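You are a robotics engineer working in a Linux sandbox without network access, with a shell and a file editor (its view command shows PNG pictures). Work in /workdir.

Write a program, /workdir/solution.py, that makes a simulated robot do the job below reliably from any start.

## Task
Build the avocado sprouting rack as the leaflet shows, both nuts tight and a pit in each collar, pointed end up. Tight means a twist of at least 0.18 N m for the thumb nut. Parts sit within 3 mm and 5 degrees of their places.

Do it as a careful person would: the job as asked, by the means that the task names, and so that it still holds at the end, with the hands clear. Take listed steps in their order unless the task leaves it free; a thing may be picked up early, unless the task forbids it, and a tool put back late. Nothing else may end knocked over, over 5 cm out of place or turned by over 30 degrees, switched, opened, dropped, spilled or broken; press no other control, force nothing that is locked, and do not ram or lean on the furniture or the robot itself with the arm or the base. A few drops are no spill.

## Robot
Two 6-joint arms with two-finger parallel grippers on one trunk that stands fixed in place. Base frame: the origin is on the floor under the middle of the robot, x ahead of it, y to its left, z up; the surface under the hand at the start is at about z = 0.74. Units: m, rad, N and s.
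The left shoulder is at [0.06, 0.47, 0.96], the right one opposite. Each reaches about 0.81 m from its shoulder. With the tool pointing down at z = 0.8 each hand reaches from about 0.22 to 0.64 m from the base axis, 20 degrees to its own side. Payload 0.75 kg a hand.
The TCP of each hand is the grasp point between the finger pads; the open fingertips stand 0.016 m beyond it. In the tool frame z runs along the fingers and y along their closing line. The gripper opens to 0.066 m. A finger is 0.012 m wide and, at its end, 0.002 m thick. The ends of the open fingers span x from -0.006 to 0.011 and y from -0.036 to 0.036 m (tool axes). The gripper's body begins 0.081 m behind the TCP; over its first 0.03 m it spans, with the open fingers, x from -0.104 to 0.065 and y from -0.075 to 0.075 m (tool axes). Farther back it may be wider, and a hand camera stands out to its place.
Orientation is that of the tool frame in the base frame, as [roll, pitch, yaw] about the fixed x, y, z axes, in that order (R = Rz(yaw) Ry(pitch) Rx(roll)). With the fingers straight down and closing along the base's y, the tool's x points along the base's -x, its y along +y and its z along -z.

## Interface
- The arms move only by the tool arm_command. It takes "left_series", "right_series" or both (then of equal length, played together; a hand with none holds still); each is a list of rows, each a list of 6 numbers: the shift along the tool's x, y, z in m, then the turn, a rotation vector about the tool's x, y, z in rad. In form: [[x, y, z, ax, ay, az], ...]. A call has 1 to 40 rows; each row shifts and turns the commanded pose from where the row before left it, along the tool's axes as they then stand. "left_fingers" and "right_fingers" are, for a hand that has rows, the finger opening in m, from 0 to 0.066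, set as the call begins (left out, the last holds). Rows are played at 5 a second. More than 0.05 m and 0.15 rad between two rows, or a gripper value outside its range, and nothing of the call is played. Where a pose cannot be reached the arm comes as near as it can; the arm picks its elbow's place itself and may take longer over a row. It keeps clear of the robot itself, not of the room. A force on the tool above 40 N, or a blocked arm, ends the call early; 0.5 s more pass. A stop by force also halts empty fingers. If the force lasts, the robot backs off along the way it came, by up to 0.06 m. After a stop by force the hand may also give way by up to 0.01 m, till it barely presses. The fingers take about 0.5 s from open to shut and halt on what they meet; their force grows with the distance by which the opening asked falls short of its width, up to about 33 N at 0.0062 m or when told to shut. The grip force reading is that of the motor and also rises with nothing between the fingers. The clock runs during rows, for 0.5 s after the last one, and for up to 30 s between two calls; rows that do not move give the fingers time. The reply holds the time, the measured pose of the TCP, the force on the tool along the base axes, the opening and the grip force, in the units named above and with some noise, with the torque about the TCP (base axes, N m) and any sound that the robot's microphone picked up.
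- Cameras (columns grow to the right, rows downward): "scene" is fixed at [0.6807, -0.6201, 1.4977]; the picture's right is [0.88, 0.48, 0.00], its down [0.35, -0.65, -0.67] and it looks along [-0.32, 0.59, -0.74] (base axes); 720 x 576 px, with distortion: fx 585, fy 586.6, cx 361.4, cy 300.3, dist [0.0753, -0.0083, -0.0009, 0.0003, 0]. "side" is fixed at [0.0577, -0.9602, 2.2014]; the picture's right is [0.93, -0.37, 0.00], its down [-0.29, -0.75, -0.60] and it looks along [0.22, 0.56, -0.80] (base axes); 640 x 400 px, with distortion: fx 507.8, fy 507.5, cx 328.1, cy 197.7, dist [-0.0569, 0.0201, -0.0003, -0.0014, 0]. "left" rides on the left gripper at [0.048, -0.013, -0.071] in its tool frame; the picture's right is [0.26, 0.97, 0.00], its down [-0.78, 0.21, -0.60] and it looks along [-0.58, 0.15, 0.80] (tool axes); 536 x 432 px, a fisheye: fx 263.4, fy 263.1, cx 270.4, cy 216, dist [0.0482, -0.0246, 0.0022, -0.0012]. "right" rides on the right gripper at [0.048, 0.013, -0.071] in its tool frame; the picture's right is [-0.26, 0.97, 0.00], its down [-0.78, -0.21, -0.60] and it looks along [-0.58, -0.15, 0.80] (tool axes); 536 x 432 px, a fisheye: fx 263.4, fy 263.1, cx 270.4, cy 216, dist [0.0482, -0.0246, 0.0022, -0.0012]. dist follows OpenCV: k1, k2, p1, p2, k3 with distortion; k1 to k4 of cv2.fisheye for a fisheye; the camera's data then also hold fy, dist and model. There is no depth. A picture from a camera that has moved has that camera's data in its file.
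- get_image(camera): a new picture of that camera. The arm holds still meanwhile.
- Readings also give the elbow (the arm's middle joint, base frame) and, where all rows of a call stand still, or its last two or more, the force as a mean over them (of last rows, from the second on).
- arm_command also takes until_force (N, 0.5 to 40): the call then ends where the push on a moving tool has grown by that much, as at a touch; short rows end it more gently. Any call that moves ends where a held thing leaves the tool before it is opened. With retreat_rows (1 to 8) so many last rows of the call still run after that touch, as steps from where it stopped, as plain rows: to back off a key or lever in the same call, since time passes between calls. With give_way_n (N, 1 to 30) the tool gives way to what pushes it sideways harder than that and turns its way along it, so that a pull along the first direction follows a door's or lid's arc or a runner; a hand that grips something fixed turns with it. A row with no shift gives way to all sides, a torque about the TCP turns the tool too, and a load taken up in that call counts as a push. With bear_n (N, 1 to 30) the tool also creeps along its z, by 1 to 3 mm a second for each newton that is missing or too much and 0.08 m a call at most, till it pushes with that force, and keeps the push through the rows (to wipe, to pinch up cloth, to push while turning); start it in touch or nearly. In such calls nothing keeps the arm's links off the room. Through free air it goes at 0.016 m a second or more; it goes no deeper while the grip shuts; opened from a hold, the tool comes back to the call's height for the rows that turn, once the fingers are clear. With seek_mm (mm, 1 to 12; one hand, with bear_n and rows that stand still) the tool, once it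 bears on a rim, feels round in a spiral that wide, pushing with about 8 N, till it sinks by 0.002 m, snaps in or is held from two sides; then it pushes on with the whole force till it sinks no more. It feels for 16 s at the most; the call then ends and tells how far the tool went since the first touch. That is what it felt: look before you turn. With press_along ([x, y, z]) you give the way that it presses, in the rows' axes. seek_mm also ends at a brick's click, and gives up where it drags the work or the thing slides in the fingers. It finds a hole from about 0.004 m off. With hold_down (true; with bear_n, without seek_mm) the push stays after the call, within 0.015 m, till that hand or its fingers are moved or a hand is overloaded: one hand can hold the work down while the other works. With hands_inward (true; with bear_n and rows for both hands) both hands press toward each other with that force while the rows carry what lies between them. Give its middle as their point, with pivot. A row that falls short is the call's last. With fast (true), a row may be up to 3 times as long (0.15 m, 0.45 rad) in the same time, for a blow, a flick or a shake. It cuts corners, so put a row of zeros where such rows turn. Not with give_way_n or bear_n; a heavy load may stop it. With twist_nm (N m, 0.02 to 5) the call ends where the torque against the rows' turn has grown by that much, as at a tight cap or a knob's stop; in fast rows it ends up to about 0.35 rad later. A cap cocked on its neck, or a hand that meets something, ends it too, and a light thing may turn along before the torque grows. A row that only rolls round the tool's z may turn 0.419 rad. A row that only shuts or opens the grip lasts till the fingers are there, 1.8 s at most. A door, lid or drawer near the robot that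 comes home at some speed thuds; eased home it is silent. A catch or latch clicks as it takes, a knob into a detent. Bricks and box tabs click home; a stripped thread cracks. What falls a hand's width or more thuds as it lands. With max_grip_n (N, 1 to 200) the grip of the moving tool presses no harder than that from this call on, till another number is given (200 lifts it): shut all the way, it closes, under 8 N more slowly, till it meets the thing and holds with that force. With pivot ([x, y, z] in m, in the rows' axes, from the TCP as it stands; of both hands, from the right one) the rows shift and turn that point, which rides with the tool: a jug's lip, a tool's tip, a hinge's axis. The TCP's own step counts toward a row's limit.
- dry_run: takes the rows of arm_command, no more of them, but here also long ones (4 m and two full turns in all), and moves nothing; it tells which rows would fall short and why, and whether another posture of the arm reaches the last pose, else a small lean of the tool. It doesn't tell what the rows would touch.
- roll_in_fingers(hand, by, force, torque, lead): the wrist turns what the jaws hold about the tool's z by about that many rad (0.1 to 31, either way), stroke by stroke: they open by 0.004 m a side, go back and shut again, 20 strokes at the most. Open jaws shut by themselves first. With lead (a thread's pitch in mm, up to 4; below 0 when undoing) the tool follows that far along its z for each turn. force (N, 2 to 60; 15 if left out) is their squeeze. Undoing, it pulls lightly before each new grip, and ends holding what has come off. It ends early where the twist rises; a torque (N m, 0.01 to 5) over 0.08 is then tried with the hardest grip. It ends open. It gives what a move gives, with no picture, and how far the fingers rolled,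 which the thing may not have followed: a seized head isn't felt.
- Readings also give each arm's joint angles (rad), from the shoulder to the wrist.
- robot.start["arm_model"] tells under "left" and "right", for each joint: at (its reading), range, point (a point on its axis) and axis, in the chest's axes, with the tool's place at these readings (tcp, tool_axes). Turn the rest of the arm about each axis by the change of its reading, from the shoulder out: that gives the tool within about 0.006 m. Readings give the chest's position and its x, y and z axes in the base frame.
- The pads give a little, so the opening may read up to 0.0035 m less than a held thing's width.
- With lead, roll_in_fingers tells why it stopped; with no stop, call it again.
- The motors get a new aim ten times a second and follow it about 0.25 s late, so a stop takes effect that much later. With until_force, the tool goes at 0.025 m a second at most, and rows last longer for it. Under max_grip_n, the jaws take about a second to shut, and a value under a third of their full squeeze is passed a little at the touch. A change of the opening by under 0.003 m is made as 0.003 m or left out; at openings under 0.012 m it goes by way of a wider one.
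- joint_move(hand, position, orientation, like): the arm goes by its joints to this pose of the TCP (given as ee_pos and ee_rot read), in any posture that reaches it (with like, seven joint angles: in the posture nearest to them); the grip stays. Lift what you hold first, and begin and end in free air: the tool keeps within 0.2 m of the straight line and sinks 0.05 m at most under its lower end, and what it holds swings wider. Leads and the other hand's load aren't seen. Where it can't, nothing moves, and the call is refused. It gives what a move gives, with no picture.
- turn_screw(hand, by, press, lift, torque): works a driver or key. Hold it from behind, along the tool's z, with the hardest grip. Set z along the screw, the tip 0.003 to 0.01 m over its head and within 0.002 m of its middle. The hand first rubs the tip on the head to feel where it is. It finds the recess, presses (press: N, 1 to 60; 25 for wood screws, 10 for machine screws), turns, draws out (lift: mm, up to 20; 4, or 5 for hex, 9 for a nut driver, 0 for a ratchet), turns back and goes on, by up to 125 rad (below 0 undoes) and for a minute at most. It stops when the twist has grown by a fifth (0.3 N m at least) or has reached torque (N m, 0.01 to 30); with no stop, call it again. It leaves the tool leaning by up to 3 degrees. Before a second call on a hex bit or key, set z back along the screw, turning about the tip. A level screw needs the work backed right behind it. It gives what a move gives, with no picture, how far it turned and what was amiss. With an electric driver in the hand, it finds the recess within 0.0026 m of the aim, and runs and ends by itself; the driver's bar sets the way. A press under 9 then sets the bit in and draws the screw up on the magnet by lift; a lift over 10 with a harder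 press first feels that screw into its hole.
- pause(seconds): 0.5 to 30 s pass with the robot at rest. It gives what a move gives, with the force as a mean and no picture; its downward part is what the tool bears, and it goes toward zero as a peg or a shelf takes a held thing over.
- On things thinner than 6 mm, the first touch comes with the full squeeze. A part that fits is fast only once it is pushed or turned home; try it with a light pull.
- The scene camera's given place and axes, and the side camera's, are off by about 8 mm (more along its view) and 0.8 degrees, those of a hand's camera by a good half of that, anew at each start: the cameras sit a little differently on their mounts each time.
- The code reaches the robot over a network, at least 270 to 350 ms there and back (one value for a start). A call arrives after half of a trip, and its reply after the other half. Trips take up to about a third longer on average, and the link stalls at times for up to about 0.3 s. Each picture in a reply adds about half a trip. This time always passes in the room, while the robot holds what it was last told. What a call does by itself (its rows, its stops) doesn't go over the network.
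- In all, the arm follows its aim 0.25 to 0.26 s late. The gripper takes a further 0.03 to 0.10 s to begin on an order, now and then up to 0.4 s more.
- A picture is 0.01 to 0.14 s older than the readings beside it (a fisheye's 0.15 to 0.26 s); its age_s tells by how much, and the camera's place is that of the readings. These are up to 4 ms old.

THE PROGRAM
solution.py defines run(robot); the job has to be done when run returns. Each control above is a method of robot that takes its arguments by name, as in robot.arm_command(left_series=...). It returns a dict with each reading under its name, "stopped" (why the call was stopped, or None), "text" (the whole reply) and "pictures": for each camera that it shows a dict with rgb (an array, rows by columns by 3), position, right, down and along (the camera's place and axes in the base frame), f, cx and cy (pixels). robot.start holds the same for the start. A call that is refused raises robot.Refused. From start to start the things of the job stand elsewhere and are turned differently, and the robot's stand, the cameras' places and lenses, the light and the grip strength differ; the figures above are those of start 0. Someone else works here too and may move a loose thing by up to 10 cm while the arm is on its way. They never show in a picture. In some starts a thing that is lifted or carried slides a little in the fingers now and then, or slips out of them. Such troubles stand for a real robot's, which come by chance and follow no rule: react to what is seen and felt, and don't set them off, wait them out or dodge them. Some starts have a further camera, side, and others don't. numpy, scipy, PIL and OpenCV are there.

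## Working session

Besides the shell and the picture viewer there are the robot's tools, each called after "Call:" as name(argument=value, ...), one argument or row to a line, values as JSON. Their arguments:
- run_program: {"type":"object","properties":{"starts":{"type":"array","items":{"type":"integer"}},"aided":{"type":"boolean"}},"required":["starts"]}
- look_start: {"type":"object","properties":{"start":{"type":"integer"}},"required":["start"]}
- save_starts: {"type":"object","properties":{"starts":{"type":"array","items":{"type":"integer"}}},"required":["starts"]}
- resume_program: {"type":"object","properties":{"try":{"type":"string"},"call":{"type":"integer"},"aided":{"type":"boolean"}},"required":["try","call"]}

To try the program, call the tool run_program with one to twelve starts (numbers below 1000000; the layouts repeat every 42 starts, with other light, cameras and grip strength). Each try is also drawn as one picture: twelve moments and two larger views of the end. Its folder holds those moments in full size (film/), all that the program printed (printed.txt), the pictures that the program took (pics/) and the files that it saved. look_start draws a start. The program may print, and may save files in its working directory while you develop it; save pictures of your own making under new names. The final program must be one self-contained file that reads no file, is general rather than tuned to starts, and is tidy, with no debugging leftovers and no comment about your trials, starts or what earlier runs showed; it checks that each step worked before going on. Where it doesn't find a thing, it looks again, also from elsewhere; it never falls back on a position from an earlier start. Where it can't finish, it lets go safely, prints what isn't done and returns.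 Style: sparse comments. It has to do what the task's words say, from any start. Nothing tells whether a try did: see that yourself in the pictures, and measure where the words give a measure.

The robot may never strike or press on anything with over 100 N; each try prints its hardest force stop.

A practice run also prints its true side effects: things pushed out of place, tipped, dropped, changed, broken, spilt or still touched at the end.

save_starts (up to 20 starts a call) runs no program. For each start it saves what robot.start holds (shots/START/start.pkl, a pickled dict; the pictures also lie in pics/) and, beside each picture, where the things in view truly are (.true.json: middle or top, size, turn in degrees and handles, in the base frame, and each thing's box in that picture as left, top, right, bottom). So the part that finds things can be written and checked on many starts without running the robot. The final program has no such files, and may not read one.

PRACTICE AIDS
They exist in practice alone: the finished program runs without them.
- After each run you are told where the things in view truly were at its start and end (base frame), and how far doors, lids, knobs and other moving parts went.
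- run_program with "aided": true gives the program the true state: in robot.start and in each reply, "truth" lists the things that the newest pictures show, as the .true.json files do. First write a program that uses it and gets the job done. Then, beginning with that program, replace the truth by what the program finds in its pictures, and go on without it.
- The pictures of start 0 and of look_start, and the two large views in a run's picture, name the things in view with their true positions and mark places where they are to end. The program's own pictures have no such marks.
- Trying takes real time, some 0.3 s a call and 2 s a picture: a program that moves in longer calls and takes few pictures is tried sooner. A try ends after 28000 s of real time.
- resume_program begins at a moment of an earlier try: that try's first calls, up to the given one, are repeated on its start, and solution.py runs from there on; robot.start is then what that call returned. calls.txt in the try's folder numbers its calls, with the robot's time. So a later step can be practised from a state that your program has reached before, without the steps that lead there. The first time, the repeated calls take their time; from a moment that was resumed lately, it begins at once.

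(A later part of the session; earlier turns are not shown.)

Call:
run_program(
  starts=[0,1,2,3,4,5,6,7,8,9,10,11],
  aided=true,
)

```text
start 0: the program ran to its end; ended at 2609 s after 1438 calls; force stops 0; side effects: sprout pit1 is still touched; picture: runs/029_start0/film.png
truly, at the start (base frame, m): slate rack base middle [0.409, -0.024, 0.751], turned -93.0 degrees; walnut rail middle [0.563, -0.025, 0.746], turned -79.0 degrees; rack post middle [0.403, -0.293, 0.797], turned -87.0 degrees; rack post middle [0.408, -0.373, 0.797], turned -87.0 degrees; glass vase middle [0.483, -0.286, 0.799], turned 3.0 degrees; yellow pit collar middle [0.503, 0.206, 0.754], turned 115.0 degrees; avocado pit middle [0.358, 0.332, 0.766], turned -5.0 degrees; glass vase middle [0.488, -0.371, 0.799], turned 3.0 degrees; blue pit collar middle [0.34, 0.249, 0.754], turned -5.0 degrees; avocado pit middle [0.433, 0.326, 0.766], turned -5.0 degrees; glass vase middle [0.552, -0.271, 0.799], turned -86.0 degrees; white pit collar middle [0.585, 0.226, 0.754], turned -5.0 degrees; avocado pit middle [0.508, 0.319, 0.766], turned -5.0 degrees; glass vase middle [0.573, -0.366, 0.799], turned 3.0 degrees; red pit collar middle [0.422, 0.241, 0.754], turned -5.0 degrees; avocado pit middle [0.582, 0.312, 0.766], turned -5.0 degrees
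truly, at the end (base frame, m): slate rack base middle [0.409, -0.024, 0.751], turned -93.0 degrees; walnut rail middle [0.409, -0.023, 0.828], turned -93.0 degrees; rack post middle [0.416, 0.128, 0.795], turned 85.0 degrees; rack post middle [0.401, -0.176, 0.795], turned -95.0 degrees; glass vase middle [0.414, 0.075, 0.811], turned 74.0 degrees; yellow pit collar middle [0.415, 0.076, 0.868], turned 80.0 degrees; avocado pit middle [0.358, 0.333, 0.766], turned -5.0 degrees; glass vase middle [0.407, -0.056, 0.811], turned 65.0 degrees; blue pit collar middle [0.411, 0.008, 0.868], turned -68.0 degrees; avocado pit middle [0.413, 0.005, 0.893], turned -127.0 degrees; glass vase middle [0.411, 0.009, 0.811], turned -43.0 degrees; white pit collar middle [0.406, -0.056, 0.868], turned -28.0 degrees; avocado pit middle [0.508, 0.319, 0.766], turned -5.0 degrees; glass vase middle [0.405, -0.123, 0.811], turned 41.0 degrees; red pit collar middle [0.405, -0.124, 0.868], turned 66.0 degrees; avocado pit middle [0.582, 0.312, 0.766], turned -5.0 degrees
Trouble: the nut does not go in.
Trouble: the left arm stopped in row 7 (left hand): the held thing left the tool; the commanded pose is now the measured one.
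Trouble: the blue is not where it should be.
Trouble: out of the left arm's reach.
Trouble: the pit does not go in.
Trouble: out of the left arm's reach.
 raise Failed(f"out of the {self.hand} arm's reach")
<run_path>.Failed: out of the left arm's reach

start 1: the program ran to its end; ended at 2850 s after 1588 calls; force stops 0; side effects: sprout pit0 is still touched; picture: runs/029_start1/film.png
truly, at the start (base frame, m): slate rack base middle [0.412, -0.085, 0.751], turned -91.0 degrees; walnut rail middle [0.561, -0.089, 0.746], turned -90.0 degrees; rack post middle [0.402, -0.348, 0.797], turned -86.0 degrees; rack post middle [0.408, -0.428, 0.797], turned -86.0 degrees; glass vase middle [0.481, -0.34, 0.799], turned 4.0 degrees; yellow pit collar middle [0.483, 0.181, 0.754], turned 1.0 degrees; avocado pit middle [0.328, 0.264, 0.766], turned 1.0 degrees; glass vase middle [0.488, -0.424, 0.799], turned 4.0 degrees; blue pit collar middle [0.319, 0.179, 0.754], turned 1.0 degrees; avocado pit middle [0.403, 0.265, 0.766], turned 1.0 degrees; glass vase middle [0.566, -0.333, 0.799], turned 4.0 degrees; white pit collar middle [0.584, 0.185, 0.754], turned 64.0 degrees; avocado pit middle [0.478, 0.266, 0.766], turned 1.0 degrees; glass vase middle [0.573, -0.418, 0.799], turned 4.0 degrees; red pit collar middle [0.401, 0.18, 0.754], turned 1.0 degrees; avocado pit middle [0.553, 0.267, 0.766], turned 1.0 degrees
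truly, at the end (base frame, m): slate rack base middle [0.412, -0.085, 0.751], turned -91.0 degrees; walnut rail middle [0.412, -0.085, 0.828], turned -91.0 degrees; rack post middle [0.416, 0.067, 0.796], turned 87.0 degrees; rack post middle [0.409, -0.237, 0.796], turned -94.0 degrees; glass vase middle [0.416, 0.014, 0.811], turned 60.0 degrees; yellow pit collar middle [0.417, 0.013, 0.868], turned -17.0 degrees; avocado pit middle [0.417, 0.013, 0.889], turned -149.0 degrees; glass vase middle [0.412, -0.118, 0.811], turned 47.0 degrees; blue pit collar middle [0.413, -0.053, 0.868], turned 35.0 degrees; avocado pit middle [0.413, -0.053, 0.889], turned -131.0 degrees; glass vase middle [0.413, -0.052, 0.811], turned 36.0 degrees; white pit collar middle [0.411, -0.118, 0.868], turned -1.0 degrees; avocado pit middle [0.411, -0.117, 0.889], turned -107.0 degrees; glass vase middle [0.41, -0.184, 0.811], turned 60.0 degrees; red pit collar middle [0.41, -0.185, 0.868], turned -34.0 degrees; avocado pit middle [0.553, 0.267, 0.766], turned 1.0 degrees
The yellow sits 3.6 mm and 0.2 degrees off: setting it anew.
The yellow sits 3.3 mm and 0.4 degrees off: setting it anew.
Trouble: the pit does not go in.
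The pit sits 5.7 mm and 3.2 degrees off: setting it anew.
Trouble: out of the right arm's reach.
Trouble: the pit does not go in.
Trouble: out of the left arm's reach.
Trouble: the pit does not go in.
sert
    raise Failed(f"the {thing.kind} does not go in")
<run_path>.Failed: the pit does not go in

start 2: the program ran to its end; ended at 2978 s after 1110 calls; force stops 0; side effects: none; picture: runs/029_start2/film.png
truly, at the start (base frame, m): slate rack base middle [0.478, 0.067, 0.751], turned -88.0 degrees; walnut rail middle [0.613, 0.096, 0.746], turned -91.0 degrees; rack post middle [0.46, -0.201, 0.797], turned -91.0 degrees; rack post middle [0.458, -0.281, 0.797], turned -91.0 degrees; glass vase middle [0.54, -0.2, 0.799], turned -1.0 degrees; yellow pit collar middle [0.546, 0.337, 0.754], turned 0.0 degrees; avocado pit middle [0.393, 0.423, 0.766], turned 0.0 degrees; glass vase middle [0.538, -0.285, 0.799], turned -1.0 degrees; blue pit collar middle [0.382, 0.338, 0.754], turned 0.0 degrees; avocado pit middle [0.468, 0.423, 0.766], turned 0.0 degrees; glass vase middle [0.618, -0.195, 0.799], turned 178.0 degrees; white pit collar middle [0.628, 0.337, 0.754], turned 0.0 degrees; avocado pit middle [0.543, 0.422, 0.766], turned 0.0 degrees; glass vase middle [0.623, -0.287, 0.799], turned -1.0 degrees; red pit collar middle [0.464, 0.338, 0.754], turned 0.0 degrees; avocado pit middle [0.618, 0.422, 0.766], turned 0.0 degrees
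truly, at the end (base frame, m): slate rack base middle [0.478, 0.067, 0.751], turned -88.0 degrees; walnut rail middle [0.478, 0.067, 0.828], turned -88.0 degrees; rack post middle [0.473, 0.219, 0.796], turned 90.0 degrees; rack post middle [0.484, -0.085, 0.796], turned -90.0 degrees; glass vase middle [0.475, 0.165, 0.811], turned 55.0 degrees; yellow pit collar middle [0.474, 0.164, 0.868], turned -26.0 degrees; avocado pit middle [0.393, 0.423, 0.766], turned 0.0 degrees; glass vase middle [0.48, 0.034, 0.811], turned 64.0 degrees; blue pit collar middle [0.478, 0.1, 0.868], turned 43.0 degrees; avocado pit middle [0.312, 0.023, 0.762], turned -58.0 degrees; glass vase middle [0.477, 0.1, 0.811], turned -134.0 degrees; white pit collar middle [0.48, 0.033, 0.868], turned -44.0 degrees; avocado pit middle [0.543, 0.422, 0.766], turned 0.0 degrees; glass vase middle [0.482, -0.033, 0.811], turned 34.0 degrees; red pit collar middle [0.482, -0.032, 0.868], turned 62.0 degrees; avocado pit middle [0.618, 0.422, 0.766], turned 0.0 degrees
Trouble: the blue is not where it should be.
Trouble: no hand can bring a nut to its place.
Trouble: no hand can bring a nut to its place.
Trouble: no hand can bring a nut to its place.
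Trouble: no hand can bring a nut to its place.
Trouble: no hand can bring a nut to its place.
o hand can bring a {name[0]} to its place")
<run_path>.Failed: no hand can bring a nut to its place

start 3: the program ran to its end; ended at 2585 s after 1388 calls; force stops 0; side effects: none; picture: runs/029_start3/film.png
truly, at the start (base frame, m): slate rack base middle [0.494, -0.083, 0.751], turned -91.0 degrees; walnut rail middle [0.641, -0.097, 0.746], turned -80.0 degrees; rack post middle [0.459, -0.349, 0.797], turned -89.0 degrees; rack post middle [0.46, -0.429, 0.797], turned -89.0 degrees; glass vase middle [0.539, -0.345, 0.799], turned 1.0 degrees; yellow pit collar middle [0.578, 0.182, 0.754], turned -2.0 degrees; avocado pit middle [0.428, 0.272, 0.766], turned -2.0 degrees; glass vase middle [0.54, -0.43, 0.799], turned 1.0 degrees; blue pit collar middle [0.414, 0.188, 0.754], turned -2.0 degrees; avocado pit middle [0.503, 0.27, 0.766], turned -2.0 degrees; glass vase middle [0.624, -0.344, 0.799], turned 1.0 degrees; white pit collar middle [0.669, 0.186, 0.754], turned -55.0 degrees; avocado pit middle [0.578, 0.267, 0.766], turned -2.0 degrees; glass vase middle [0.625, -0.429, 0.799], turned 1.0 degrees; red pit collar middle [0.496, 0.185, 0.754], turned -2.0 degrees; avocado pit middle [0.653, 0.265, 0.766], turned -2.0 degrees
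truly, at the end (base frame, m): slate rack base middle [0.495, -0.083, 0.751], turned -91.0 degrees; walnut rail middle [0.495, -0.083, 0.828], turned -91.0 degrees; rack post middle [0.497, 0.069, 0.795], turned 87.0 degrees; rack post middle [0.493, -0.234, 0.795], turned -92.0 degrees; glass vase middle [0.497, 0.016, 0.811], turned 67.0 degrees; yellow pit collar middle [0.497, 0.015, 0.868], turned -17.0 degrees; avocado pit middle [0.497, 0.016, 0.889], turned -106.0 degrees; glass vase middle [0.495, -0.116, 0.811], turned 44.0 degrees; blue pit collar middle [0.497, -0.05, 0.868], turned 68.0 degrees; avocado pit middle [0.496, -0.051, 0.889], turned -51.0 degrees; glass vase middle [0.496, -0.05, 0.811], turned 28.0 degrees; white pit collar middle [0.496, -0.116, 0.868], turned -57.0 degrees; avocado pit middle [0.496, -0.115, 0.889], turned -106.0 degrees; glass vase middle [0.494, -0.181, 0.811], turned 36.0 degrees; red pit collar middle [0.495, -0.181, 0.868], turned -45.0 degrees; avocado pit middle [0.495, -0.181, 0.889], turned 4.0 degrees
The pit sits 1.3 mm and 8.3 degrees off: setting it anew.
The pit sits 1.7 mm and 5.0 degrees off: setting it anew.
Trouble: out of the left arm's reach.

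start 4: the program ran to its end; ended at 702 s after 228 calls; force stops 0; side effects: none; picture: runs/029_start4/film.png
truly, at the start (base frame, m): slate rack base middle [0.482, -0.028, 0.751], turned -95.0 degrees; walnut rail middle [0.603, -0.033, 0.746], turned -87.0 degrees; rack post middle [0.419, -0.294, 0.797], turned -94.0 degrees; rack post middle [0.414, -0.373, 0.797], turned -94.0 degrees; glass vase middle [0.499, -0.296, 0.799], turned -4.0 degrees; yellow pit collar middle [0.555, 0.257, 0.754], turned 170.0 degrees; avocado pit middle [0.4, 0.329, 0.766], turned -2.0 degrees; glass vase middle [0.493, -0.381, 0.799], turned -4.0 degrees; blue pit collar middle [0.387, 0.245, 0.754], turned -2.0 degrees; avocado pit middle [0.475, 0.326, 0.766], turned -2.0 degrees; glass vase middle [0.578, -0.282, 0.799], turned 61.0 degrees; white pit collar middle [0.632, 0.235, 0.754], turned -2.0 degrees; avocado pit middle [0.55, 0.324, 0.766], turned -2.0 degrees; glass vase middle [0.578, -0.387, 0.799], turned -4.0 degrees; red pit collar middle [0.469, 0.242, 0.754], turned -2.0 degrees; avocado pit middle [0.625, 0.321, 0.766], turned -2.0 degrees
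truly, at the end (base frame, m): slate rack base middle [0.482, -0.028, 0.751], turned -95.0 degrees; walnut rail middle [0.603, -0.033, 0.746], turned -87.0 degrees; rack post middle [0.311, 0.056, 0.75], turned 20.0 degrees; rack post middle [0.298, -0.062, 0.75], turned -35.0 degrees; glass vase middle [0.498, -0.296, 0.799], turned -4.0 degrees; yellow pit collar middle [0.555, 0.257, 0.754], turned 170.0 degrees; avocado pit middle [0.4, 0.329, 0.766], turned -2.0 degrees; glass vase middle [0.493, -0.381, 0.799], turned -4.0 degrees; blue pit collar middle [0.387, 0.245, 0.754], turned -2.0 degrees; avocado pit middle [0.475, 0.326, 0.766], turned -2.0 degrees; glass vase middle [0.578, -0.282, 0.799], turned 61.0 degrees; white pit collar middle [0.632, 0.235, 0.754], turned -2.0 degrees; avocado pit middle [0.55, 0.324, 0.766], turned -2.0 degrees; glass vase middle [0.578, -0.387, 0.799], turned -4.0 degrees; red pit collar middle [0.469, 0.242, 0.754], turned -2.0 degrees; avocado pit middle [0.625, 0.321, 0.766], turned -2.0 degrees
Trouble: the right arm stopped in row 33 (right hand): the held thing left the tool; the commanded pose is now the measured one.
Trouble: the post is not where it should be.
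Trouble: no hand can bring a post to its place.
Trouble: no hand can bring a post to its place.
Trouble: no hand can bring a post to its place.
Trouble: no hand can bring a post to its place.
 hand can bring a {name[0]} to its place")
<run_path>.Failed: no hand can bring a post to its place

start 5: the program ran to its end; ended at 3037 s after 1686 calls; force stops 0; side effects: none; picture: runs/029_start5/film.png
truly, at the start (base frame, m): slate rack base middle [0.402, 0.019, 0.751], turned -88.0 degrees; walnut rail middle [0.522, 0.017, 0.746], turned -91.0 degrees; rack post middle [0.381, -0.24, 0.797], turned -87.0 degrees; rack post middle [0.384, -0.32, 0.797], turned -87.0 degrees; glass vase middle [0.46, -0.233, 0.799], turned 3.0 degrees; yellow pit collar middle [0.482, 0.277, 0.754], turned 3.0 degrees; avocado pit middle [0.325, 0.354, 0.766], turned 3.0 degrees; glass vase middle [0.464, -0.318, 0.799], turned 3.0 degrees; blue pit collar middle [0.319, 0.268, 0.754], turned 3.0 degrees; avocado pit middle [0.4, 0.357, 0.766], turned 3.0 degrees; glass vase middle [0.545, -0.229, 0.799], turned 3.0 degrees; white pit collar middle [0.564, 0.281, 0.754], turned 3.0 degrees; avocado pit middle [0.475, 0.361, 0.766], turned 3.0 degrees; glass vase middle [0.549, -0.314, 0.799], turned 3.0 degrees; red pit collar middle [0.4, 0.272, 0.754], turned 3.0 degrees; avocado pit middle [0.549, 0.365, 0.766], turned 3.0 degrees
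truly, at the end (base frame, m): slate rack base middle [0.402, 0.019, 0.751], turned -88.0 degrees; walnut rail middle [0.403, 0.02, 0.828], turned -88.0 degrees; rack post middle [0.398, 0.171, 0.795], turned 89.0 degrees; rack post middle [0.407, -0.133, 0.795], turned -90.0 degrees; glass vase middle [0.4, 0.119, 0.811], turned 82.0 degrees; yellow pit collar middle [0.401, 0.119, 0.868], turned -13.0 degrees; avocado pit middle [0.405, -0.013, 0.889], turned -117.0 degrees; glass vase middle [0.404, -0.014, 0.811], turned 23.0 degrees; blue pit collar middle [0.403, 0.052, 0.868], turned -7.0 degrees; avocado pit middle [0.403, 0.053, 0.889], turned -69.0 degrees; glass vase middle [0.402, 0.052, 0.811], turned 45.0 degrees; white pit collar middle [0.405, -0.013, 0.868], turned -36.0 degrees; avocado pit middle [0.4, 0.12, 0.889], turned -81.0 degrees; glass vase middle [0.405, -0.079, 0.811], turned 59.0 degrees; red pit collar middle [0.405, -0.079, 0.868], turned 34.0 degrees; avocado pit middle [0.405, -0.078, 0.889], turned -96.0 degrees
Trouble: the rail is not where it should be.
The blue sits 3.3 mm and 1.8 degrees off: setting it anew.
The blue sits 3.1 mm and 2.2 degrees off: setting it anew.
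Trouble: the pit does not go in.
Trouble: the pit does not go in.
Trouble: the pit does not go in.

start 6: the program ran to its end; ended at 1720 s after 822 calls; force stops 0; side effects: sprout collar1 is still touched; picture: runs/029_start6/film.png
truly, at the start (base frame, m): slate rack base middle [0.4, 0.014, 0.751], turned -100.0 degrees; walnut rail middle [0.533, 0.036, 0.746], turned -95.0 degrees; rack post middle [0.373, -0.236, 0.797], turned -90.0 degrees; rack post middle [0.373, -0.316, 0.797], turned -90.0 degrees; glass vase middle [0.453, -0.233, 0.799], turned 0.0 degrees; yellow pit collar middle [0.489, 0.275, 0.754], turned -84.0 degrees; avocado pit middle [0.343, 0.376, 0.766], turned 2.0 degrees; glass vase middle [0.453, -0.318, 0.799], turned 0.0 degrees; blue pit collar middle [0.335, 0.291, 0.754], turned 2.0 degrees; avocado pit middle [0.418, 0.378, 0.766], turned 2.0 degrees; glass vase middle [0.521, -0.232, 0.799], turned -154.0 degrees; white pit collar middle [0.579, 0.283, 0.754], turned -15.0 degrees; avocado pit middle [0.493, 0.38, 0.766], turned 2.0 degrees; glass vase middle [0.538, -0.318, 0.799], turned 0.0 degrees; red pit collar middle [0.417, 0.293, 0.754], turned 2.0 degrees; avocado pit middle [0.568, 0.382, 0.766], turned 2.0 degrees
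truly, at the end (base frame, m): slate rack base middle [0.4, 0.013, 0.751], turned -100.0 degrees; walnut rail middle [0.4, 0.014, 0.828], turned -100.0 degrees; rack post middle [0.427, 0.163, 0.795], turned 77.0 degrees; rack post middle [0.372, -0.136, 0.795], turned -13.0 degrees; glass vase middle [0.418, 0.112, 0.811], turned 68.0 degrees; yellow pit collar middle [0.418, 0.112, 0.868], turned -100.0 degrees; avocado pit middle [0.343, 0.376, 0.766], turned 2.0 degrees; glass vase middle [0.393, -0.019, 0.811], turned 23.0 degrees; blue pit collar middle [0.408, 0.053, 1.021], turned -22.0 degrees; avocado pit middle [0.418, 0.378, 0.766], turned 2.0 degrees; glass vase middle [0.406, 0.045, 0.811], turned -156.0 degrees; white pit collar middle [0.579, 0.283, 0.754], turned -15.0 degrees; avocado pit middle [0.493, 0.38, 0.766], turned 2.0 degrees; glass vase middle [0.383, -0.084, 0.811], turned 35.0 degrees; red pit collar middle [0.417, 0.293, 0.754], turned 2.0 degrees; avocado pit middle [0.568, 0.382, 0.766], turned 2.0 degrees
The blue sits 3.3 mm and 1.0 degrees off: setting it anew.
Trouble: the vase is not where it should be.
Trouble: the vase is not where it should be.
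Trouble: the blue cannot be set down as it is held.
Trouble: the blue cannot be set down as it is held.
Trouble: the blue cannot be set down as it is held.
Trouble: the blue cannot be set down as it is held.
nd} cannot be set down as it is held")
<run_path>.Failed: the blue cannot be set down as it is held

start 7: the program ran to its end; ended at 2939 s after 1783 calls; force stops 0; side effects: none; picture: runs/029_start7/film.png
truly, at the start (base frame, m): slate rack base middle [0.449, -0.036, 0.751], turned -85.0 degrees; walnut rail middle [0.613, -0.029, 0.746], turned -108.0 degrees; rack post middle [0.416, -0.306, 0.797], turned -90.0 degrees; rack post middle [0.416, -0.386, 0.797], turned -90.0 degrees; glass vase middle [0.496, -0.303, 0.799], turned 0.0 degrees; yellow pit collar middle [0.531, 0.203, 0.754], turned 174.0 degrees; avocado pit middle [0.397, 0.326, 0.766], turned -4.0 degrees; glass vase middle [0.496, -0.388, 0.799], turned 0.0 degrees; blue pit collar middle [0.381, 0.242, 0.754], turned -4.0 degrees; avocado pit middle [0.472, 0.32, 0.766], turned -4.0 degrees; glass vase middle [0.591, -0.281, 0.799], turned 17.0 degrees; white pit collar middle [0.626, 0.224, 0.754], turned -4.0 degrees; avocado pit middle [0.547, 0.315, 0.766], turned -4.0 degrees; glass vase middle [0.581, -0.387, 0.799], turned 0.0 degrees; red pit collar middle [0.463, 0.236, 0.754], turned -4.0 degrees; avocado pit middle [0.622, 0.309, 0.766], turned -4.0 degrees
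truly, at the end (base frame, m): slate rack base middle [0.449, -0.036, 0.751], turned -85.0 degrees; walnut rail middle [0.449, -0.035, 0.828], turned -85.0 degrees; rack post middle [0.437, 0.116, 0.795], turned 2.0 degrees; rack post middle [0.461, -0.187, 0.795], turned -88.0 degrees; glass vase middle [0.441, 0.064, 0.811], turned 60.0 degrees; yellow pit collar middle [0.441, 0.065, 0.868], turned 164.0 degrees; avocado pit middle [0.441, 0.064, 0.889], turned 74.0 degrees; glass vase middle [0.451, -0.068, 0.811], turned 40.0 degrees; blue pit collar middle [0.447, -0.002, 0.868], turned 46.0 degrees; avocado pit middle [0.446, -0.002, 0.889], turned -59.0 degrees; glass vase middle [0.447, -0.002, 0.811], turned 39.0 degrees; white pit collar middle [0.45, -0.068, 0.868], turned -15.0 degrees; avocado pit middle [0.45, -0.068, 0.889], turned -83.0 degrees; glass vase middle [0.457, -0.134, 0.811], turned 48.0 degrees; red pit collar middle [0.457, -0.134, 0.868], turned -135.0 degrees; avocado pit middle [0.456, -0.135, 0.889], turned 165.0 degrees
Trouble: the pit does not go in.
Trouble: the pit does not go in.
The pit sits 2.4 mm and 5.8 degrees off: setting it anew.

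start 8: the program ran to its end; ended at 1955 s after 877 calls; force stops 0; side effects: sprout nut0 is still touched; sprout nut1 is still touched; picture: runs/029_start8/film.png
truly, at the start (base frame, m): slate rack base middle [0.504, -0.128, 0.751], turned -87.0 degrees; walnut rail middle [0.655, -0.138, 0.746], turned -94.0 degrees; rack post middle [0.48, -0.394, 0.797], turned -92.0 degrees; rack post middle [0.478, -0.474, 0.797], turned -92.0 degrees; glass vase middle [0.56, -0.394, 0.799], turned -2.0 degrees; yellow pit collar middle [0.603, 0.141, 0.754], turned 7.0 degrees; avocado pit middle [0.44, 0.208, 0.766], turned 7.0 degrees; glass vase middle [0.558, -0.479, 0.799], turned -2.0 degrees; blue pit collar middle [0.44, 0.122, 0.754], turned 7.0 degrees; avocado pit middle [0.515, 0.217, 0.766], turned 7.0 degrees; glass vase middle [0.645, -0.396, 0.799], turned -2.0 degrees; white pit collar middle [0.684, 0.151, 0.754], turned 7.0 degrees; avocado pit middle [0.589, 0.225, 0.766], turned 7.0 degrees; glass vase middle [0.642, -0.481, 0.799], turned -2.0 degrees; red pit collar middle [0.521, 0.132, 0.754], turned 7.0 degrees; avocado pit middle [0.664, 0.234, 0.766], turned 7.0 degrees
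truly, at the end (base frame, m): slate rack base middle [0.499, -0.131, 0.751], turned -85.0 degrees; walnut rail middle [0.498, -0.118, 0.915], turned -88.0 degrees; rack post middle [0.488, 0.036, 0.94], turned 89.0 degrees; rack post middle [0.507, -0.277, 0.801], turned -86.0 degrees; glass vase middle [0.559, -0.394, 0.799], turned -2.0 degrees; yellow pit collar middle [0.603, 0.141, 0.754], turned 7.0 degrees; avocado pit middle [0.44, 0.208, 0.766], turned 7.0 degrees; glass vase middle [0.557, -0.479, 0.799], turned -2.0 degrees; blue pit collar middle [0.44, 0.122, 0.754], turned 7.0 degrees; avocado pit middle [0.515, 0.217, 0.766], turned 7.0 degrees; glass vase middle [0.644, -0.396, 0.799], turned -2.0 degrees; white pit collar middle [0.684, 0.151, 0.754], turned 7.0 degrees; avocado pit middle [0.589, 0.225, 0.766], turned 7.0 degrees; glass vase middle [0.642, -0.481, 0.799], turned -2.0 degrees; red pit collar middle [0.521, 0.132, 0.754], turned 7.0 degrees; avocado pit middle [0.664, 0.234, 0.766], turned 7.0 degrees
Trouble: the nut is not where it should be.
Trouble: the nut is not where it should be.
Trouble: the nut does not go in.
Trouble: the nut cannot be set down as it is held.
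Trouble: the nut cannot be set down as it is held.
Trouble: the nut cannot be set down as it is held.
ind} cannot be set down as it is held")
<run_path>.Failed: the nut cannot be set down as it is held

start 9: the program ran to its end; ended at 1349 s after 573 calls; force stops 0; side effects: sprout nut0 is still touched; picture: runs/029_start9/film.png
truly, at the start (base frame, m): slate rack base middle [0.45, -0.033, 0.751], turned -86.0 degrees; walnut rail middle [0.57, -0.02, 0.746], turned -90.0 degrees; rack post middle [0.395, -0.287, 0.797], turned -90.0 degrees; rack post middle [0.395, -0.367, 0.797], turned -90.0 degrees; glass vase middle [0.475, -0.284, 0.799], turned 0.0 degrees; yellow pit collar middle [0.478, 0.239, 0.754], turned 3.0 degrees; avocado pit middle [0.32, 0.316, 0.766], turned 3.0 degrees; glass vase middle [0.475, -0.369, 0.799], turned 0.0 degrees; blue pit collar middle [0.315, 0.23, 0.754], turned 3.0 degrees; avocado pit middle [0.395, 0.32, 0.766], turned 3.0 degrees; glass vase middle [0.56, -0.284, 0.799], turned 0.0 degrees; white pit collar middle [0.56, 0.244, 0.754], turned 3.0 degrees; avocado pit middle [0.47, 0.324, 0.766], turned 3.0 degrees; glass vase middle [0.56, -0.369, 0.799], turned 0.0 degrees; red pit collar middle [0.396, 0.235, 0.754], turned 3.0 degrees; avocado pit middle [0.545, 0.328, 0.766], turned 3.0 degrees
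truly, at the end (base frame, m): slate rack base middle [0.45, -0.033, 0.751], turned -86.0 degrees; walnut rail middle [0.469, -0.032, 0.826], turned -93.0 degrees; rack post middle [0.486, 0.121, 0.789], turned 13.0 degrees; rack post middle [0.461, -0.184, 0.796], turned -86.0 degrees; glass vase middle [0.475, -0.284, 0.799], turned 0.0 degrees; yellow pit collar middle [0.478, 0.239, 0.754], turned 3.0 degrees; avocado pit middle [0.32, 0.316, 0.766], turned 3.0 degrees; glass vase middle [0.475, -0.369, 0.799], turned 0.0 degrees; blue pit collar middle [0.315, 0.23, 0.754], turned 3.0 degrees; avocado pit middle [0.395, 0.32, 0.766], turned 3.0 degrees; glass vase middle [0.56, -0.284, 0.799], turned 0.0 degrees; white pit collar middle [0.56, 0.244, 0.754], turned 3.0 degrees; avocado pit middle [0.47, 0.324, 0.766], turned 3.0 degrees; glass vase middle [0.56, -0.369, 0.799], turned 0.0 degrees; red pit collar middle [0.396, 0.235, 0.754], turned 3.0 degrees; avocado pit middle [0.545, 0.328, 0.766], turned 3.0 degrees
Trouble: the nut does not go in.
Trouble: the nut cannot be set down as it is held.
Trouble: the nut cannot be set down as it is held.
Trouble: the nut cannot be set down as it is held.
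Trouble: the nut cannot be set down as it is held.
Trouble: the nut cannot be set down as it is held.
ind} cannot be set down as it is held")
<run_path>.Failed: the nut cannot be set down as it is held

start 10: the program ran to its end; ended at 1318 s after 552 calls; force stops 0; side effects: sprout nut0 is still touched; picture: runs/029_start10/film.png
truly, at the start (base frame, m): slate rack base middle [0.415, -0.021, 0.751], turned -102.0 degrees; walnut rail middle [0.548, -0.035, 0.746], turned -93.0 degrees; rack post middle [0.395, -0.287, 0.797], turned -94.0 degrees; rack post middle [0.39, -0.366, 0.797], turned -94.0 degrees; glass vase middle [0.475, -0.289, 0.799], turned -4.0 degrees; yellow pit collar middle [0.474, 0.243, 0.754], turned 5.0 degrees; avocado pit middle [0.314, 0.315, 0.766], turned 5.0 degrees; glass vase middle [0.47, -0.374, 0.799], turned -4.0 degrees; blue pit collar middle [0.311, 0.23, 0.754], turned 5.0 degrees; avocado pit middle [0.389, 0.321, 0.766], turned 5.0 degrees; glass vase middle [0.537, -0.29, 0.799], turned 85.0 degrees; white pit collar middle [0.556, 0.249, 0.754], turned 5.0 degrees; avocado pit middle [0.464, 0.327, 0.766], turned 5.0 degrees; glass vase middle [0.555, -0.379, 0.799], turned -4.0 degrees; red pit collar middle [0.393, 0.236, 0.754], turned 5.0 degrees; avocado pit middle [0.539, 0.333, 0.766], turned 5.0 degrees
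truly, at the end (base frame, m): slate rack base middle [0.415, -0.021, 0.751], turned -102.0 degrees; walnut rail middle [0.526, 0.056, 0.957], turned -44.0 degrees; rack post middle [0.433, 0.145, 1.032], turned 75.0 degrees; rack post middle [0.387, -0.152, 0.811], turned 2.0 degrees; glass vase middle [0.475, -0.289, 0.799], turned -4.0 degrees; yellow pit collar middle [0.474, 0.243, 0.754], turned 5.0 degrees; avocado pit middle [0.314, 0.315, 0.766], turned 5.0 degrees; glass vase middle [0.47, -0.374, 0.799], turned -4.0 degrees; blue pit collar middle [0.311, 0.23, 0.754], turned 5.0 degrees; avocado pit middle [0.389, 0.321, 0.766], turned 5.0 degrees; glass vase middle [0.537, -0.29, 0.799], turned 85.0 degrees; white pit collar middle [0.556, 0.249, 0.754], turned 5.0 degrees; avocado pit middle [0.464, 0.327, 0.766], turned 5.0 degrees; glass vase middle [0.555, -0.379, 0.799], turned -4.0 degrees; red pit collar middle [0.393, 0.236, 0.754], turned 5.0 degrees; avocado pit middle [0.539, 0.333, 0.766], turned 5.0 degrees
Trouble: the nut does not go in.
Trouble: the nut cannot be set down as it is held.
Trouble: the nut cannot be set down as it is held.
Trouble: the nut cannot be set down as it is held.
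Trouble: the nut cannot be set down as it is held.
Trouble: the nut cannot be set down as it is held.
ind} cannot be set down as it is held")
<run_path>.Failed: the nut cannot be set down as it is held

start 11: the program ran to its end; ended at 3129 s after 1771 calls; force stops 0; side effects: none; picture: runs/029_start11/film.png
truly, at the start (base frame, m): slate rack base middle [0.46, -0.079, 0.751], turned -83.0 degrees; walnut rail middle [0.598, -0.054, 0.746], turned -80.0 degrees; rack post middle [0.434, -0.329, 0.797], turned -92.0 degrees; rack post middle [0.431, -0.409, 0.797], turned -92.0 degrees; glass vase middle [0.514, -0.33, 0.799], turned -2.0 degrees; yellow pit collar middle [0.537, 0.204, 0.754], turned 3.0 degrees; avocado pit middle [0.38, 0.281, 0.766], turned 3.0 degrees; glass vase middle [0.511, -0.415, 0.799], turned -2.0 degrees; blue pit collar middle [0.373, 0.196, 0.754], turned 3.0 degrees; avocado pit middle [0.454, 0.285, 0.766], turned 3.0 degrees; glass vase middle [0.599, -0.333, 0.799], turned -2.0 degrees; white pit collar middle [0.641, 0.175, 0.754], turned 60.0 degrees; avocado pit middle [0.529, 0.289, 0.766], turned 3.0 degrees; glass vase middle [0.596, -0.418, 0.799], turned -2.0 degrees; red pit collar middle [0.455, 0.2, 0.754], turned 3.0 degrees; avocado pit middle [0.604, 0.292, 0.766], turned 3.0 degrees
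truly, at the end (base frame, m): slate rack base middle [0.46, -0.079, 0.751], turned -83.0 degrees; walnut rail middle [0.46, -0.078, 0.828], turned -83.0 degrees; rack post middle [0.443, 0.072, 0.795], turned 5.0 degrees; rack post middle [0.478, -0.23, 0.795], turned -86.0 degrees; glass vase middle [0.45, 0.02, 0.811], turned 2.0 degrees; yellow pit collar middle [0.45, 0.019, 0.868], turned -6.0 degrees; avocado pit middle [0.462, -0.11, 0.888], turned -6.0 degrees; glass vase middle [0.464, -0.111, 0.811], turned 31.0 degrees; blue pit collar middle [0.458, -0.046, 0.868], turned -70.0 degrees; avocado pit middle [0.457, -0.045, 0.889], turned -76.0 degrees; glass vase middle [0.457, -0.046, 0.811], turned 31.0 degrees; white pit collar middle [0.464, -0.11, 0.868], turned 49.0 degrees; avocado pit middle [0.45, 0.019, 0.889], turned -49.0 degrees; glass vase middle [0.472, -0.176, 0.811], turned 44.0 degrees; red pit collar middle [0.473, -0.176, 0.868], turned -37.0 degrees; avocado pit middle [0.473, -0.176, 0.889], turned -90.0 degrees
The pit sits 1.8 mm and 5.1 degrees off: setting it anew.
The pit sits 0.9 mm and 5.5 degrees off: setting it anew.
The pit sits 1.1 mm and 4.4 degrees off: setting it anew.
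The pit sits 1.4 mm and 8.9 degrees off: setting it anew.
Trouble: the pit does not go in.
Trouble: the pit does not go in.
```

```bash
cd /workdir; for s in 9 10; do echo == $s; awk '/pick nut/{on=1} /TROUBLE/{if(on){print;exit}} on' runs/029_start$s/out.txt | grep -v "settled\|route\|align\|shut" | cut -c1-170 | tail -52; done
```

```text
== 9
    gap [0.3 0.1 1.6]
      fit#249 post 0.68/116/0.48 [-0.0 -0.6 -0.0] [-0.1 -0.3 0.5] | nut 0.75/147/0.68 [0.0 0.1 -0.1] [0.4 -0.3 -0.3]
    sunk to -2: [0.  2.9 8. ] 2.1 [-0.2, -0.5, 2.2]
    sunk to -4: [-0.4  2.   4.3] 0.3 [-0.3, 0.7, 0.4]
      fit#262 post 0.68/116/0.51 [0.0 0.1 0.0] [0.0 -0.0 0.1] | nut 0.73/147/0.69 [0.0 0.1 -0.0] [-0.2 0.2 -0.0]
    gap [-0.1  0.6  2.6]
      fit#266 post 0.67/134/0.52 [1.3 4.1 0.0] [0.5 -0.4 0.6] | nut 0.67/143/0.55 [-0.3 -0.4 0.2] [0.9 -0.4 -0.3]
    sunk to -2: [0.5 0.3 6.3] 0.6 [0.6, 0.8, 0.7]
    sunk to -4: [1.1 1.3 6.5] 3.0 [-2.9, -3.9, 3.1]
      fit#275 post 0.67/131/0.63 [-0.1 0.2 -0.0] [-0.4 0.1 0.4] | nut 0.62/143/0.56 [0.1 -0.0 -0.0] [-0.7 0.2 0.0]
    gap [-2.2 -3.3  4.1]
      fit#280 post 0.62/134/0.60 [-0.6 0.0 0.1] [-0.1 0.3 0.0] | nut 0.64/143/0.55 [0.1 0.1 -0.1] [-0.3 -0.2 0.2]
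    sunk to -2: [ 1.  -0.4  1.6] 2.2 [0.6, -1.3, -0.7]
    sunk to -4: [ 1.1 -0.1  1.1] 4.8 [-0.8, -1.0, 1.9]
      fit#293 post 0.68/127/0.52 [0.1 -0.8 -0.0] [-0.1 0.1 -0.2] | nut 0.62/139/0.55 [0.1 0.0 -0.0] [0.0 0.2 -0.0]
    gap [-1.7 -2.2  3.6]
      fit#299 post 0.64/136/0.49 [-0.7 -0.1 -0.0] [-0.1 0.1 1.1] | nut 0.68/134/0.52 [-0.1 -0.1 0.0] [0.1 0.0 -0.1]
    sunk to -2: [1.2 0.1 0.4] 2.6 [1.5, 0.1, 1.3]
    sunk to -4: [1.5 0.3 0.3] 2.9 [-0.1, 0.3, 1.6]
      fit#309 post 0.61/124/0.50 [-0.5 -2.5 0.0] [-0.3 -0.1 0.7] | nut 0.73/134/0.65 [0.3 0.4 -0.2] [-0.4 0.2 -0.1]
    gap [0.  0.7 3.1]
      fit#313 post 0.64/130/0.48 [0.8 1.6 0.0] [0.0 0.2 0.9] | nut 0.67/135/0.54 [-0.5 -0.6 0.3] [-0.1 -0.0 0.2]
    sunk to -2: [ 1.9 -0.5  2. ] 2.4 [0.6, 0.3, 0.1]
    sunk to -4: [ 1.5 -0.2  2. ] 3.5 [0.7, -1.1, 1.2]
      fit#326 post 0.65/125/0.59 [-0.7 -1.2 -0.0] [0.2 -0.1 0.2] | nut 0.76/130/0.64 [0.3 0.5 -0.2] [0.0 0.1 0.2]
    gap [-0.2  0.2  3.2]
      fit#331 post 0.62/130/0.50 [0.6 1.5 -0.1] [-0.2 0.2 -0.9] | nut 0.66/134/0.50 [-0.3 -0.4 0.2] [-0.1 -0.0 -0.1]
    sunk to -2: [ 0.4 -0.5  1.9] 0.2 [1.2, 0.7, -1.3]
    sunk to -4: [ 0.5 -0.2  0.7] 3.1 [1.3, 0.4, 1.6]
      fit#341 post 0.66/123/0.53 [-0.8 -1.9 0.0] [-0.2 -0.0 -0.1] | nut 0.77/129/0.67 [0.3 0.4 -0.2] [-0.1 -0.1 -0.5]
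    gap [-0.2  0.4  3.1]
      fit#346 post 0.61/142/0.51 [0.2 2.8 -0.0] [0.4 0.0 0.1] | nut 0.69/132/0.45 [-0.3 -0.5 0.2] [0.0 0.2 0.2]
    sunk to -2: [-0.8  0.3  1. ] 3.1 [-1.6, -4.9, 0.4]
    sunk to -4: [-0.8  0.3  1. ] 3.9 [0.7, 0.0, 1.2]
      fit#356 post 0.64/125/0.51 [-0.3 -3.1 0.0] [-0.5 0.0 0.5] | nut 0.77/124/0.63 [0.4 0.4 -0.2] [-0.5 0.3 0.3]
    gap [-0.   0.7  3.1]
      fit#361 post 0.65/132/0.59 [0.9 2.3 -0.0] [0.4 -0.2 0.7] | nut 0.67/127/0.54 [-0.4 -0.5 0.2] [0.0 0.1 -0.2]
    sunk to -2: [ 1.5 -0.2  3.8] 2.5 [0.6, 0.3, 0.0]
    sunk to -4: [ 2.4 -0.1  2.1] 1.7 [1.4, -0.4, -0.8]
      fit#374 post 0.63/126/0.56 [0.7 0.7 0.0] [0.3 -0.1 0.7] | nut 0.73/114/0.48 [-0.1 -0.1 0.0] [-0.1 -0.0 -0.1]
    gap [-2.3 -2.7  3.8]
      fit#380 post 0.65/130/0.58 [-0.5 -0.8 -0.0] [-0.1 0.1 1.0] | nut 0.77/105/0.52 [0.2 0.1 -0.1] [-0.1 -0.1 -0.1]
    sunk to -2: [1.5 0.  3.3] 3.0 [1.4, -0.1, -0.2]
    sunk to -4: [ 1.1 -0.5 -1. ] 3.2 [1.7, 0.0, 0.0]
      fit#388 post 0.66/118/0.60 [0.3 -0.9 -0.0] [-0.1 -0.1 -0.5] | nut 0.81/107/0.57 [0.2 0.2 -0.1] [0.1 0.0 -0.0]
    gap [-0.8 -0.2  2.3]
      fit#391 post 0.63/138/0.58 [-1.5 1.0 -0.0] [0.4 0.3 -0.1] | nut 0.81/96/0.57 [-0.1 -0.1 0.1] [-0.1 0.0 -0.0]
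    sunk to -2: [ 2.5 -1.2  2.5] 1.6 [0.2, -0.2, -1.2]
    sunk to -4: [ 2.8 -1.3 -0. ] 2.5 [0.2, -0.7, -0.3]
      fit#404 post 0.67/125/0.65 [1.2 -1.1 -0.0] [-0.2 -0.3 0.2] | nut 0.82/99/0.62 [0.2 0.2 -0.1] [0.0 0.1 0.4]
    gap [-0.6  0.   2.6]
TROUBLE the nut does not go in
== 10
      fit#253 post 0.66/82/0.61 [-0.2 0.8 -0.0] [0.3 -0.3 0.4] | nut 0.75/116/0.59 [-0.0 0.0 -0.1] [1.2 1.6 -0.5]
    sunk to -2: [-0.9  0.8 -1.3] 1.9 [0.2, -0.3, -0.1]
      fit#258 post 0.76/74/0.68 [0.0 -1.1 -0.0] [-0.0 -0.2 0.4] | nut 0.71/117/0.66 [-0.0 -0.0 -0.1] [1.0 1.3 0.1]
    gap [-1.8  1.1  1.8]
      fit#262 post 0.78/80/0.67 [-0.4 0.3 0.0] [0.1 -0.2 0.5] | nut 0.71/117/0.69 [0.1 0.0 -0.1] [1.1 1.0 0.1]
    sunk to -2: [-0.8  1.  -0.1] 2.1 [0.6, 0.6, 0.1]
      fit#269 post 0.84/83/0.70 [-0.1 0.0 0.0] [-0.2 -0.4 -0.1] | nut 0.67/121/0.71 [-0.0 0.1 -0.1] [1.5 1.6 0.1]
    gap [-0.6  0.5  2. ]
      fit#274 post 0.80/84/0.66 [0.0 -0.2 0.0] [-0.2 -0.4 0.5] | nut 0.67/121/0.75 [0.1 -0.1 -0.2] [0.6 0.6 0.1]
    sunk to -2: [-1.1  0.6  0.4] 2.0 [0.3, 0.0, -0.4]
    sunk to -4: [-0.9  0.5 -1.8] 1.6 [-2.3, 1.8, -0.8]
      fit#280 post 0.85/85/0.72 [0.3 0.1 0.0] [-0.2 -0.5 -0.7] | nut 0.67/125/0.74 [-0.1 0.1 0.1] [0.8 1.0 -0.1]
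    gap [-0.5  0.6  2.2]
      fit#284 post 0.77/90/0.69 [-0.8 0.4 -0.0] [-0.1 0.0 0.6] | nut 0.70/124/0.73 [-0.1 0.1 0.0] [0.6 0.9 0.0]
    sunk to -2: [ 0.4 -0.2  1.2] 1.6 [0.2, -0.2, 0.3]
    sunk to -4: [ 0.1 -0.2 -0.4] 0.5 [-1.7, 1.4, -0.8]
      fit#294 post 0.83/103/0.69 [1.0 -0.2 0.0] [0.0 -0.5 -0.5] | nut 0.68/127/0.78 [0.1 0.0 -0.1] [1.0 0.9 0.0]
    gap [-0.5  0.3  2.5]
      fit#297 post 0.75/104/0.68 [-0.8 0.1 0.0] [-0.2 -0.2 0.4] | nut 0.65/128/0.76 [0.2 -0.1 -0.2] [0.2 -0.1 -0.1]
    sunk to -2: [-0.2  1.5  0.3] 2.9 [-0.8, 1.1, 0.5]
      fit#303 post 0.81/103/0.70 [1.1 -0.6 0.0] [-0.4 -0.1 -0.3] | nut 0.66/128/0.76 [-0.2 0.1 0.2] [0.2 0.6 0.3]
    gap [-0.6  0.6  2.7]
      fit#306 post 0.77/105/0.68 [-0.8 0.7 -0.0] [-0.2 0.3 0.3] | nut 0.70/128/0.75 [-0.1 0.1 0.1] [0.1 0.1 -0.4]
    sunk to -2: [-0.4 -0.3  1.3] 1.2 [-0.3, -0.2, 0.1]
    sunk to -4: [-0.  -0.4  0.2] 0.5 [-2.8, 1.0, -0.6]
      fit#313 post 0.82/103/0.71 [0.9 -0.7 0.0] [-0.2 -0.4 0.3] | nut 0.71/128/0.74 [-0.1 0.0 0.0] [0.2 0.4 0.0]
    gap [-1.   0.8  2.9]
      fit#317 post 0.71/111/0.68 [-1.1 0.8 -0.1] [0.2 0.2 0.1] | nut 0.65/130/0.73 [0.0 -0.1 -0.0] [-0.4 -0.2 -0.1]
    sunk to -2: [ 1.1 -0.   4.5] 4.6 [-1.3, 0.5, 2.3]
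    sunk to -4: [ 0.8 -0.1  1.3] 2.6 [-0.2, 1.1, 0.3]
      fit#324 post 0.77/95/0.67 [0.4 -0.2 -0.0] [0.0 -0.2 -0.1] | nut 0.66/128/0.77 [0.1 -0.1 -0.1] [0.1 0.4 -0.1]
    gap [-0.3 -0.1  3.4]
      fit#327 post 0.74/110/0.64 [-0.3 0.2 0.0] [0.2 0.2 0.3] | nut 0.61/126/0.73 [-0.3 0.2 0.3] [0.0 -0.4 -0.1]
    sunk to -2: [ 1.9 -1.4  5.9] 6.0 [0.5, -0.6, 5.4]
      fit#338 post 0.70/97/0.69 [-0.2 -0.2 -0.0] [-0.0 0.2 0.6] | nut 0.70/126/0.79 [0.2 -0.1 -0.1] [0.8 0.6 -0.1]
    gap [-0.2 -0.   3.2]
      fit#341 post 0.71/125/0.67 [-1.4 1.0 0.0] [-0.2 -0.1 -0.2] | nut 0.69/129/0.80 [0.0 0.0 -0.0] [0.3 -0.2 0.2]
    sunk to -2: [ 1.3 -1.4  2.5] 3.4 [0.2, -1.4, 0.3]
    sunk to -4: [ 1.4 -0.7  0.8] 5.1 [-0.5, -1.1, 2.0]
      fit#346 post 0.73/106/0.67 [1.9 -1.6 -0.0] [-0.5 0.0 -0.8] | nut 0.69/130/0.80 [0.0 -0.0 -0.0] [-0.0 0.1 0.1]
    gap [-0.2  0.   3. ]
      fit#349 post 0.68/123/0.69 [-1.5 1.5 -0.0] [0.2 -0.3 0.4] | nut 0.68/131/0.82 [-0.0 0.0 0.0] [-0.1 -0.0 0.1]
    sunk to -2: [ 1.4 -0.5  3.9] -0.1 [0.0, -0.3, 0.0]
    sunk to -4: [ 1.6 -0.7  2.7] -0.5 [0.2, -0.3, -0.4]
      fit#361 post 0.70/106/0.71 [1.5 -1.1 -0.0] [-0.2 0.1 -0.4] | nut 0.70/129/0.81 [0.0 -0.0 -0.0] [-0.0 0.1 -0.0]
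    gap [ 0.3 -0.7  2.9]
      fit#364 post 0.65/125/0.70 [-1.8 1.6 0.0] [0.4 0.1 0.5] | nut 0.69/128/0.77 [-0.2 0.2 0.2] [0.2 -0.0 0.3]
    sunk to -2: [ 2.4 -2.3  5.7] 0.7 [0.7, -0.6, 0.8]
    sunk to -4: [ 2.1 -2.6  3.2] 0.0 [0.9, 0.5, 0.1]
      fit#375 post 0.70/104/0.64 [1.9 -2.4 0.0] [-0.6 0.0 -0.5] | nut 0.68/130/0.81 [0.2 -0.1 -0.2] [-0.0 0.0 -0.0]
    gap [-0.3 -0.   2.9]
TROUBLE the nut does not go in
```

```bash
cd /workdir; for s in 0 1 2 3 5 6 7 8 9 10 11; do echo == $s; awk '/pick nut/{on=1} /pick vase/{on=0} /TROUBLE/{if(on){print;exit}} on' runs/029_start$s/out.txt | grep "deliver nut\|gap\|placed off\|TROUBLE\|tighten" | awk '/gap/{gsub(/[\[\]]/,"");printf "g(%s,%s,%s) ",$2,$3,$4;next} /deliver/{printf "\n%s %s: ",$4,$NF;next} /placed/{gsub(/  +/," ");printf "%s",$0;next} {printf " |%s",$0}'; echo; done
```

```text
== 0

right 1.9: g(0.2,1.,0.6)  placed off [-0.1 0.1 0.7] [-0.8 1.5 0.2] |tighten by left tilt 0 arc 260
right 0.0: g(-0.3,-0.3,2.1) g(0.3,-0.1,1.7) g(0.2,-0.3,1.5) g(0.4,0.1,1.7) g(0.2,-0.1,1.7) g(0.5,0.,1.8) g(0.1,-0.1,1.8) g(-0.,-0.1,1.7) g(0.2,-0.,1.7) g(1.4,0.6,1.6) g(0.8,0.6,1.7) g(11.7,1.1,11.6)  |TROUBLE the nut does not go in
== 1

right 0.6: g(1.4,2.2,0.9)  placed off [-0. 0.9 1.1] [-1.4 0.2 -0.4] |tighten by left tilt 0 arc 260
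right 0.0: g(1.3,-0.3,1.)  placed off [-0.5 -0.6 1.4] [-1.1 0.7 1.8] |tighten by right tilt 0 arc 260
== 2

right 4.7:  placed off [-0.6 -0.5 -2. ] [ 3.2 -1.8 -0.4]
left 0.1: g(0.4,-0.3,1.)  placed off [-0.2 0.7 0.5] [ 2.3 1.2 -1.1] |tighten by left tilt 0 arc 260
right 0.1: g(0.1,-0.7,1.2)  placed off [-0.2 -0.9 0.5] [-1.7 0.7 2.7] |tighten by right tilt 0 arc 260
== 3

right 1.9: g(-0.5,-0.,1.5) g(-0.4,0.2,1.8) g(0.4,0.9,3.2) g(0.1,0.7,3.7) g(0.5,0.8,3.9) g(0.4,0.7,-0.5)  placed off [-0.8 -0.3 0.4] [-0.6 -0.3 -2.6] |tighten by left tilt 10 arc 140
right 0.0: g(0.5,0.2,1.2)  placed off [-0.5 0.7 0.6] [ 0.7 2.2 -0.1] |tighten by right tilt 0 arc 260
== 5

right 4.5:  placed off [ 1.1 3.4 -0.2] [-2.8 0.9 -1.8]
left 0.0: g(-0.6,1.8,1.2)  placed off [-0.6 1.3 1.5] [ 3.6 0. -1.7] |tighten by left tilt 0 arc 260
right 0.0: g(2.3,3.9,4.7) g(0.9,1.2,0.9)  placed off [ 0.2 -0.2 0.5] [-1.2 1.4 -1.6] |tighten by right tilt 0 arc 260
== 6

right 4.4:  placed off [1.1 0.1 0.9] [0.9 1.7 1. ]
left 0.0: g(-0.,-0.3,1.8) g(0.1,-0.7,2.1) g(0.4,-0.5,2.2) g(0.4,-0.8,2.) g(1.,-1.5,0.7)  placed off [ 0.6 -0.9 1.9] [-0.1 2.4 -1.1] |tighten by left tilt 0 arc 260
right 0.0: g(-0.2,-0.5,1.2)  placed off [ 0.2 -0.3 0.6] [-1.7 1. 1.3] |tighten by right tilt 0 arc 260
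== 7

right 1.9: g(0.1,0.5,0.7)  placed off [-0.1 0.5 1.1] [-0.8 0.7 5. ] |tighten by left tilt 0 arc 260
right 0.0: g(-0.9,-0.1,1.6) g(0.5,-1.1,5.6) g(-0.2,0.1,1.2)  placed off [-0.3 0.6 0.8] [ 0.4 1.8 -0.5] |tighten by right tilt 0 arc 260
== 8

right 0.9: g(2.6,1.8,5.4) g(0.2,0.3,1.7) g(-0.7,-0.9,1.3)  placed off [-0.4 -0.1 1.1] [-0.9 0.8 -0.2] |tighten by left tilt 25 arc 120 |TROUBLE the nut is not where it should be
== 9

right 1.9: g(0.5,0.9,1.9) g(0.3,0.1,1.6) g(-0.1,0.6,2.6) g(-2.2,-3.3,4.1) g(-1.7,-2.2,3.6) g(0.,0.7,3.1) g(-0.2,0.2,3.2) g(-0.2,0.4,3.1) g(-0.,0.7,3.1) g(-2.3,-2.7,3.8) g(-0.8,-0.2,2.3) g(-0.6,0.,2.6)  |TROUBLE the nut does not go in
== 10

right 4.5:  placed off [ 0.7 -1.2 -2.2] [ 0.1 -2.3 -0.6]
left 0.0: g(-2.3,1.2,1.9) g(-1.8,1.1,1.8) g(-0.6,0.5,2.) g(-0.5,0.6,2.2) g(-0.5,0.3,2.5) g(-0.6,0.6,2.7) g(-1.,0.8,2.9) g(-0.3,-0.1,3.4) g(-0.2,-0.,3.2) g(-0.2,0.,3.) g(0.3,-0.7,2.9) g(-0.3,-0.,2.9)  |TROUBLE the nut does not go in
== 11

right 1.1: g(-0.4,0.1,1.1)  placed off [0.2 0.6 0.3] [-0.5 0.6 0.5] |tighten by left tilt 0 arc 260
right 0.0: g(-0.6,-0.2,1.1)  placed off [-1.1 0.1 0.5] [-0.5 2.3 -0.1] |tighten by right tilt 0 arc 260
```

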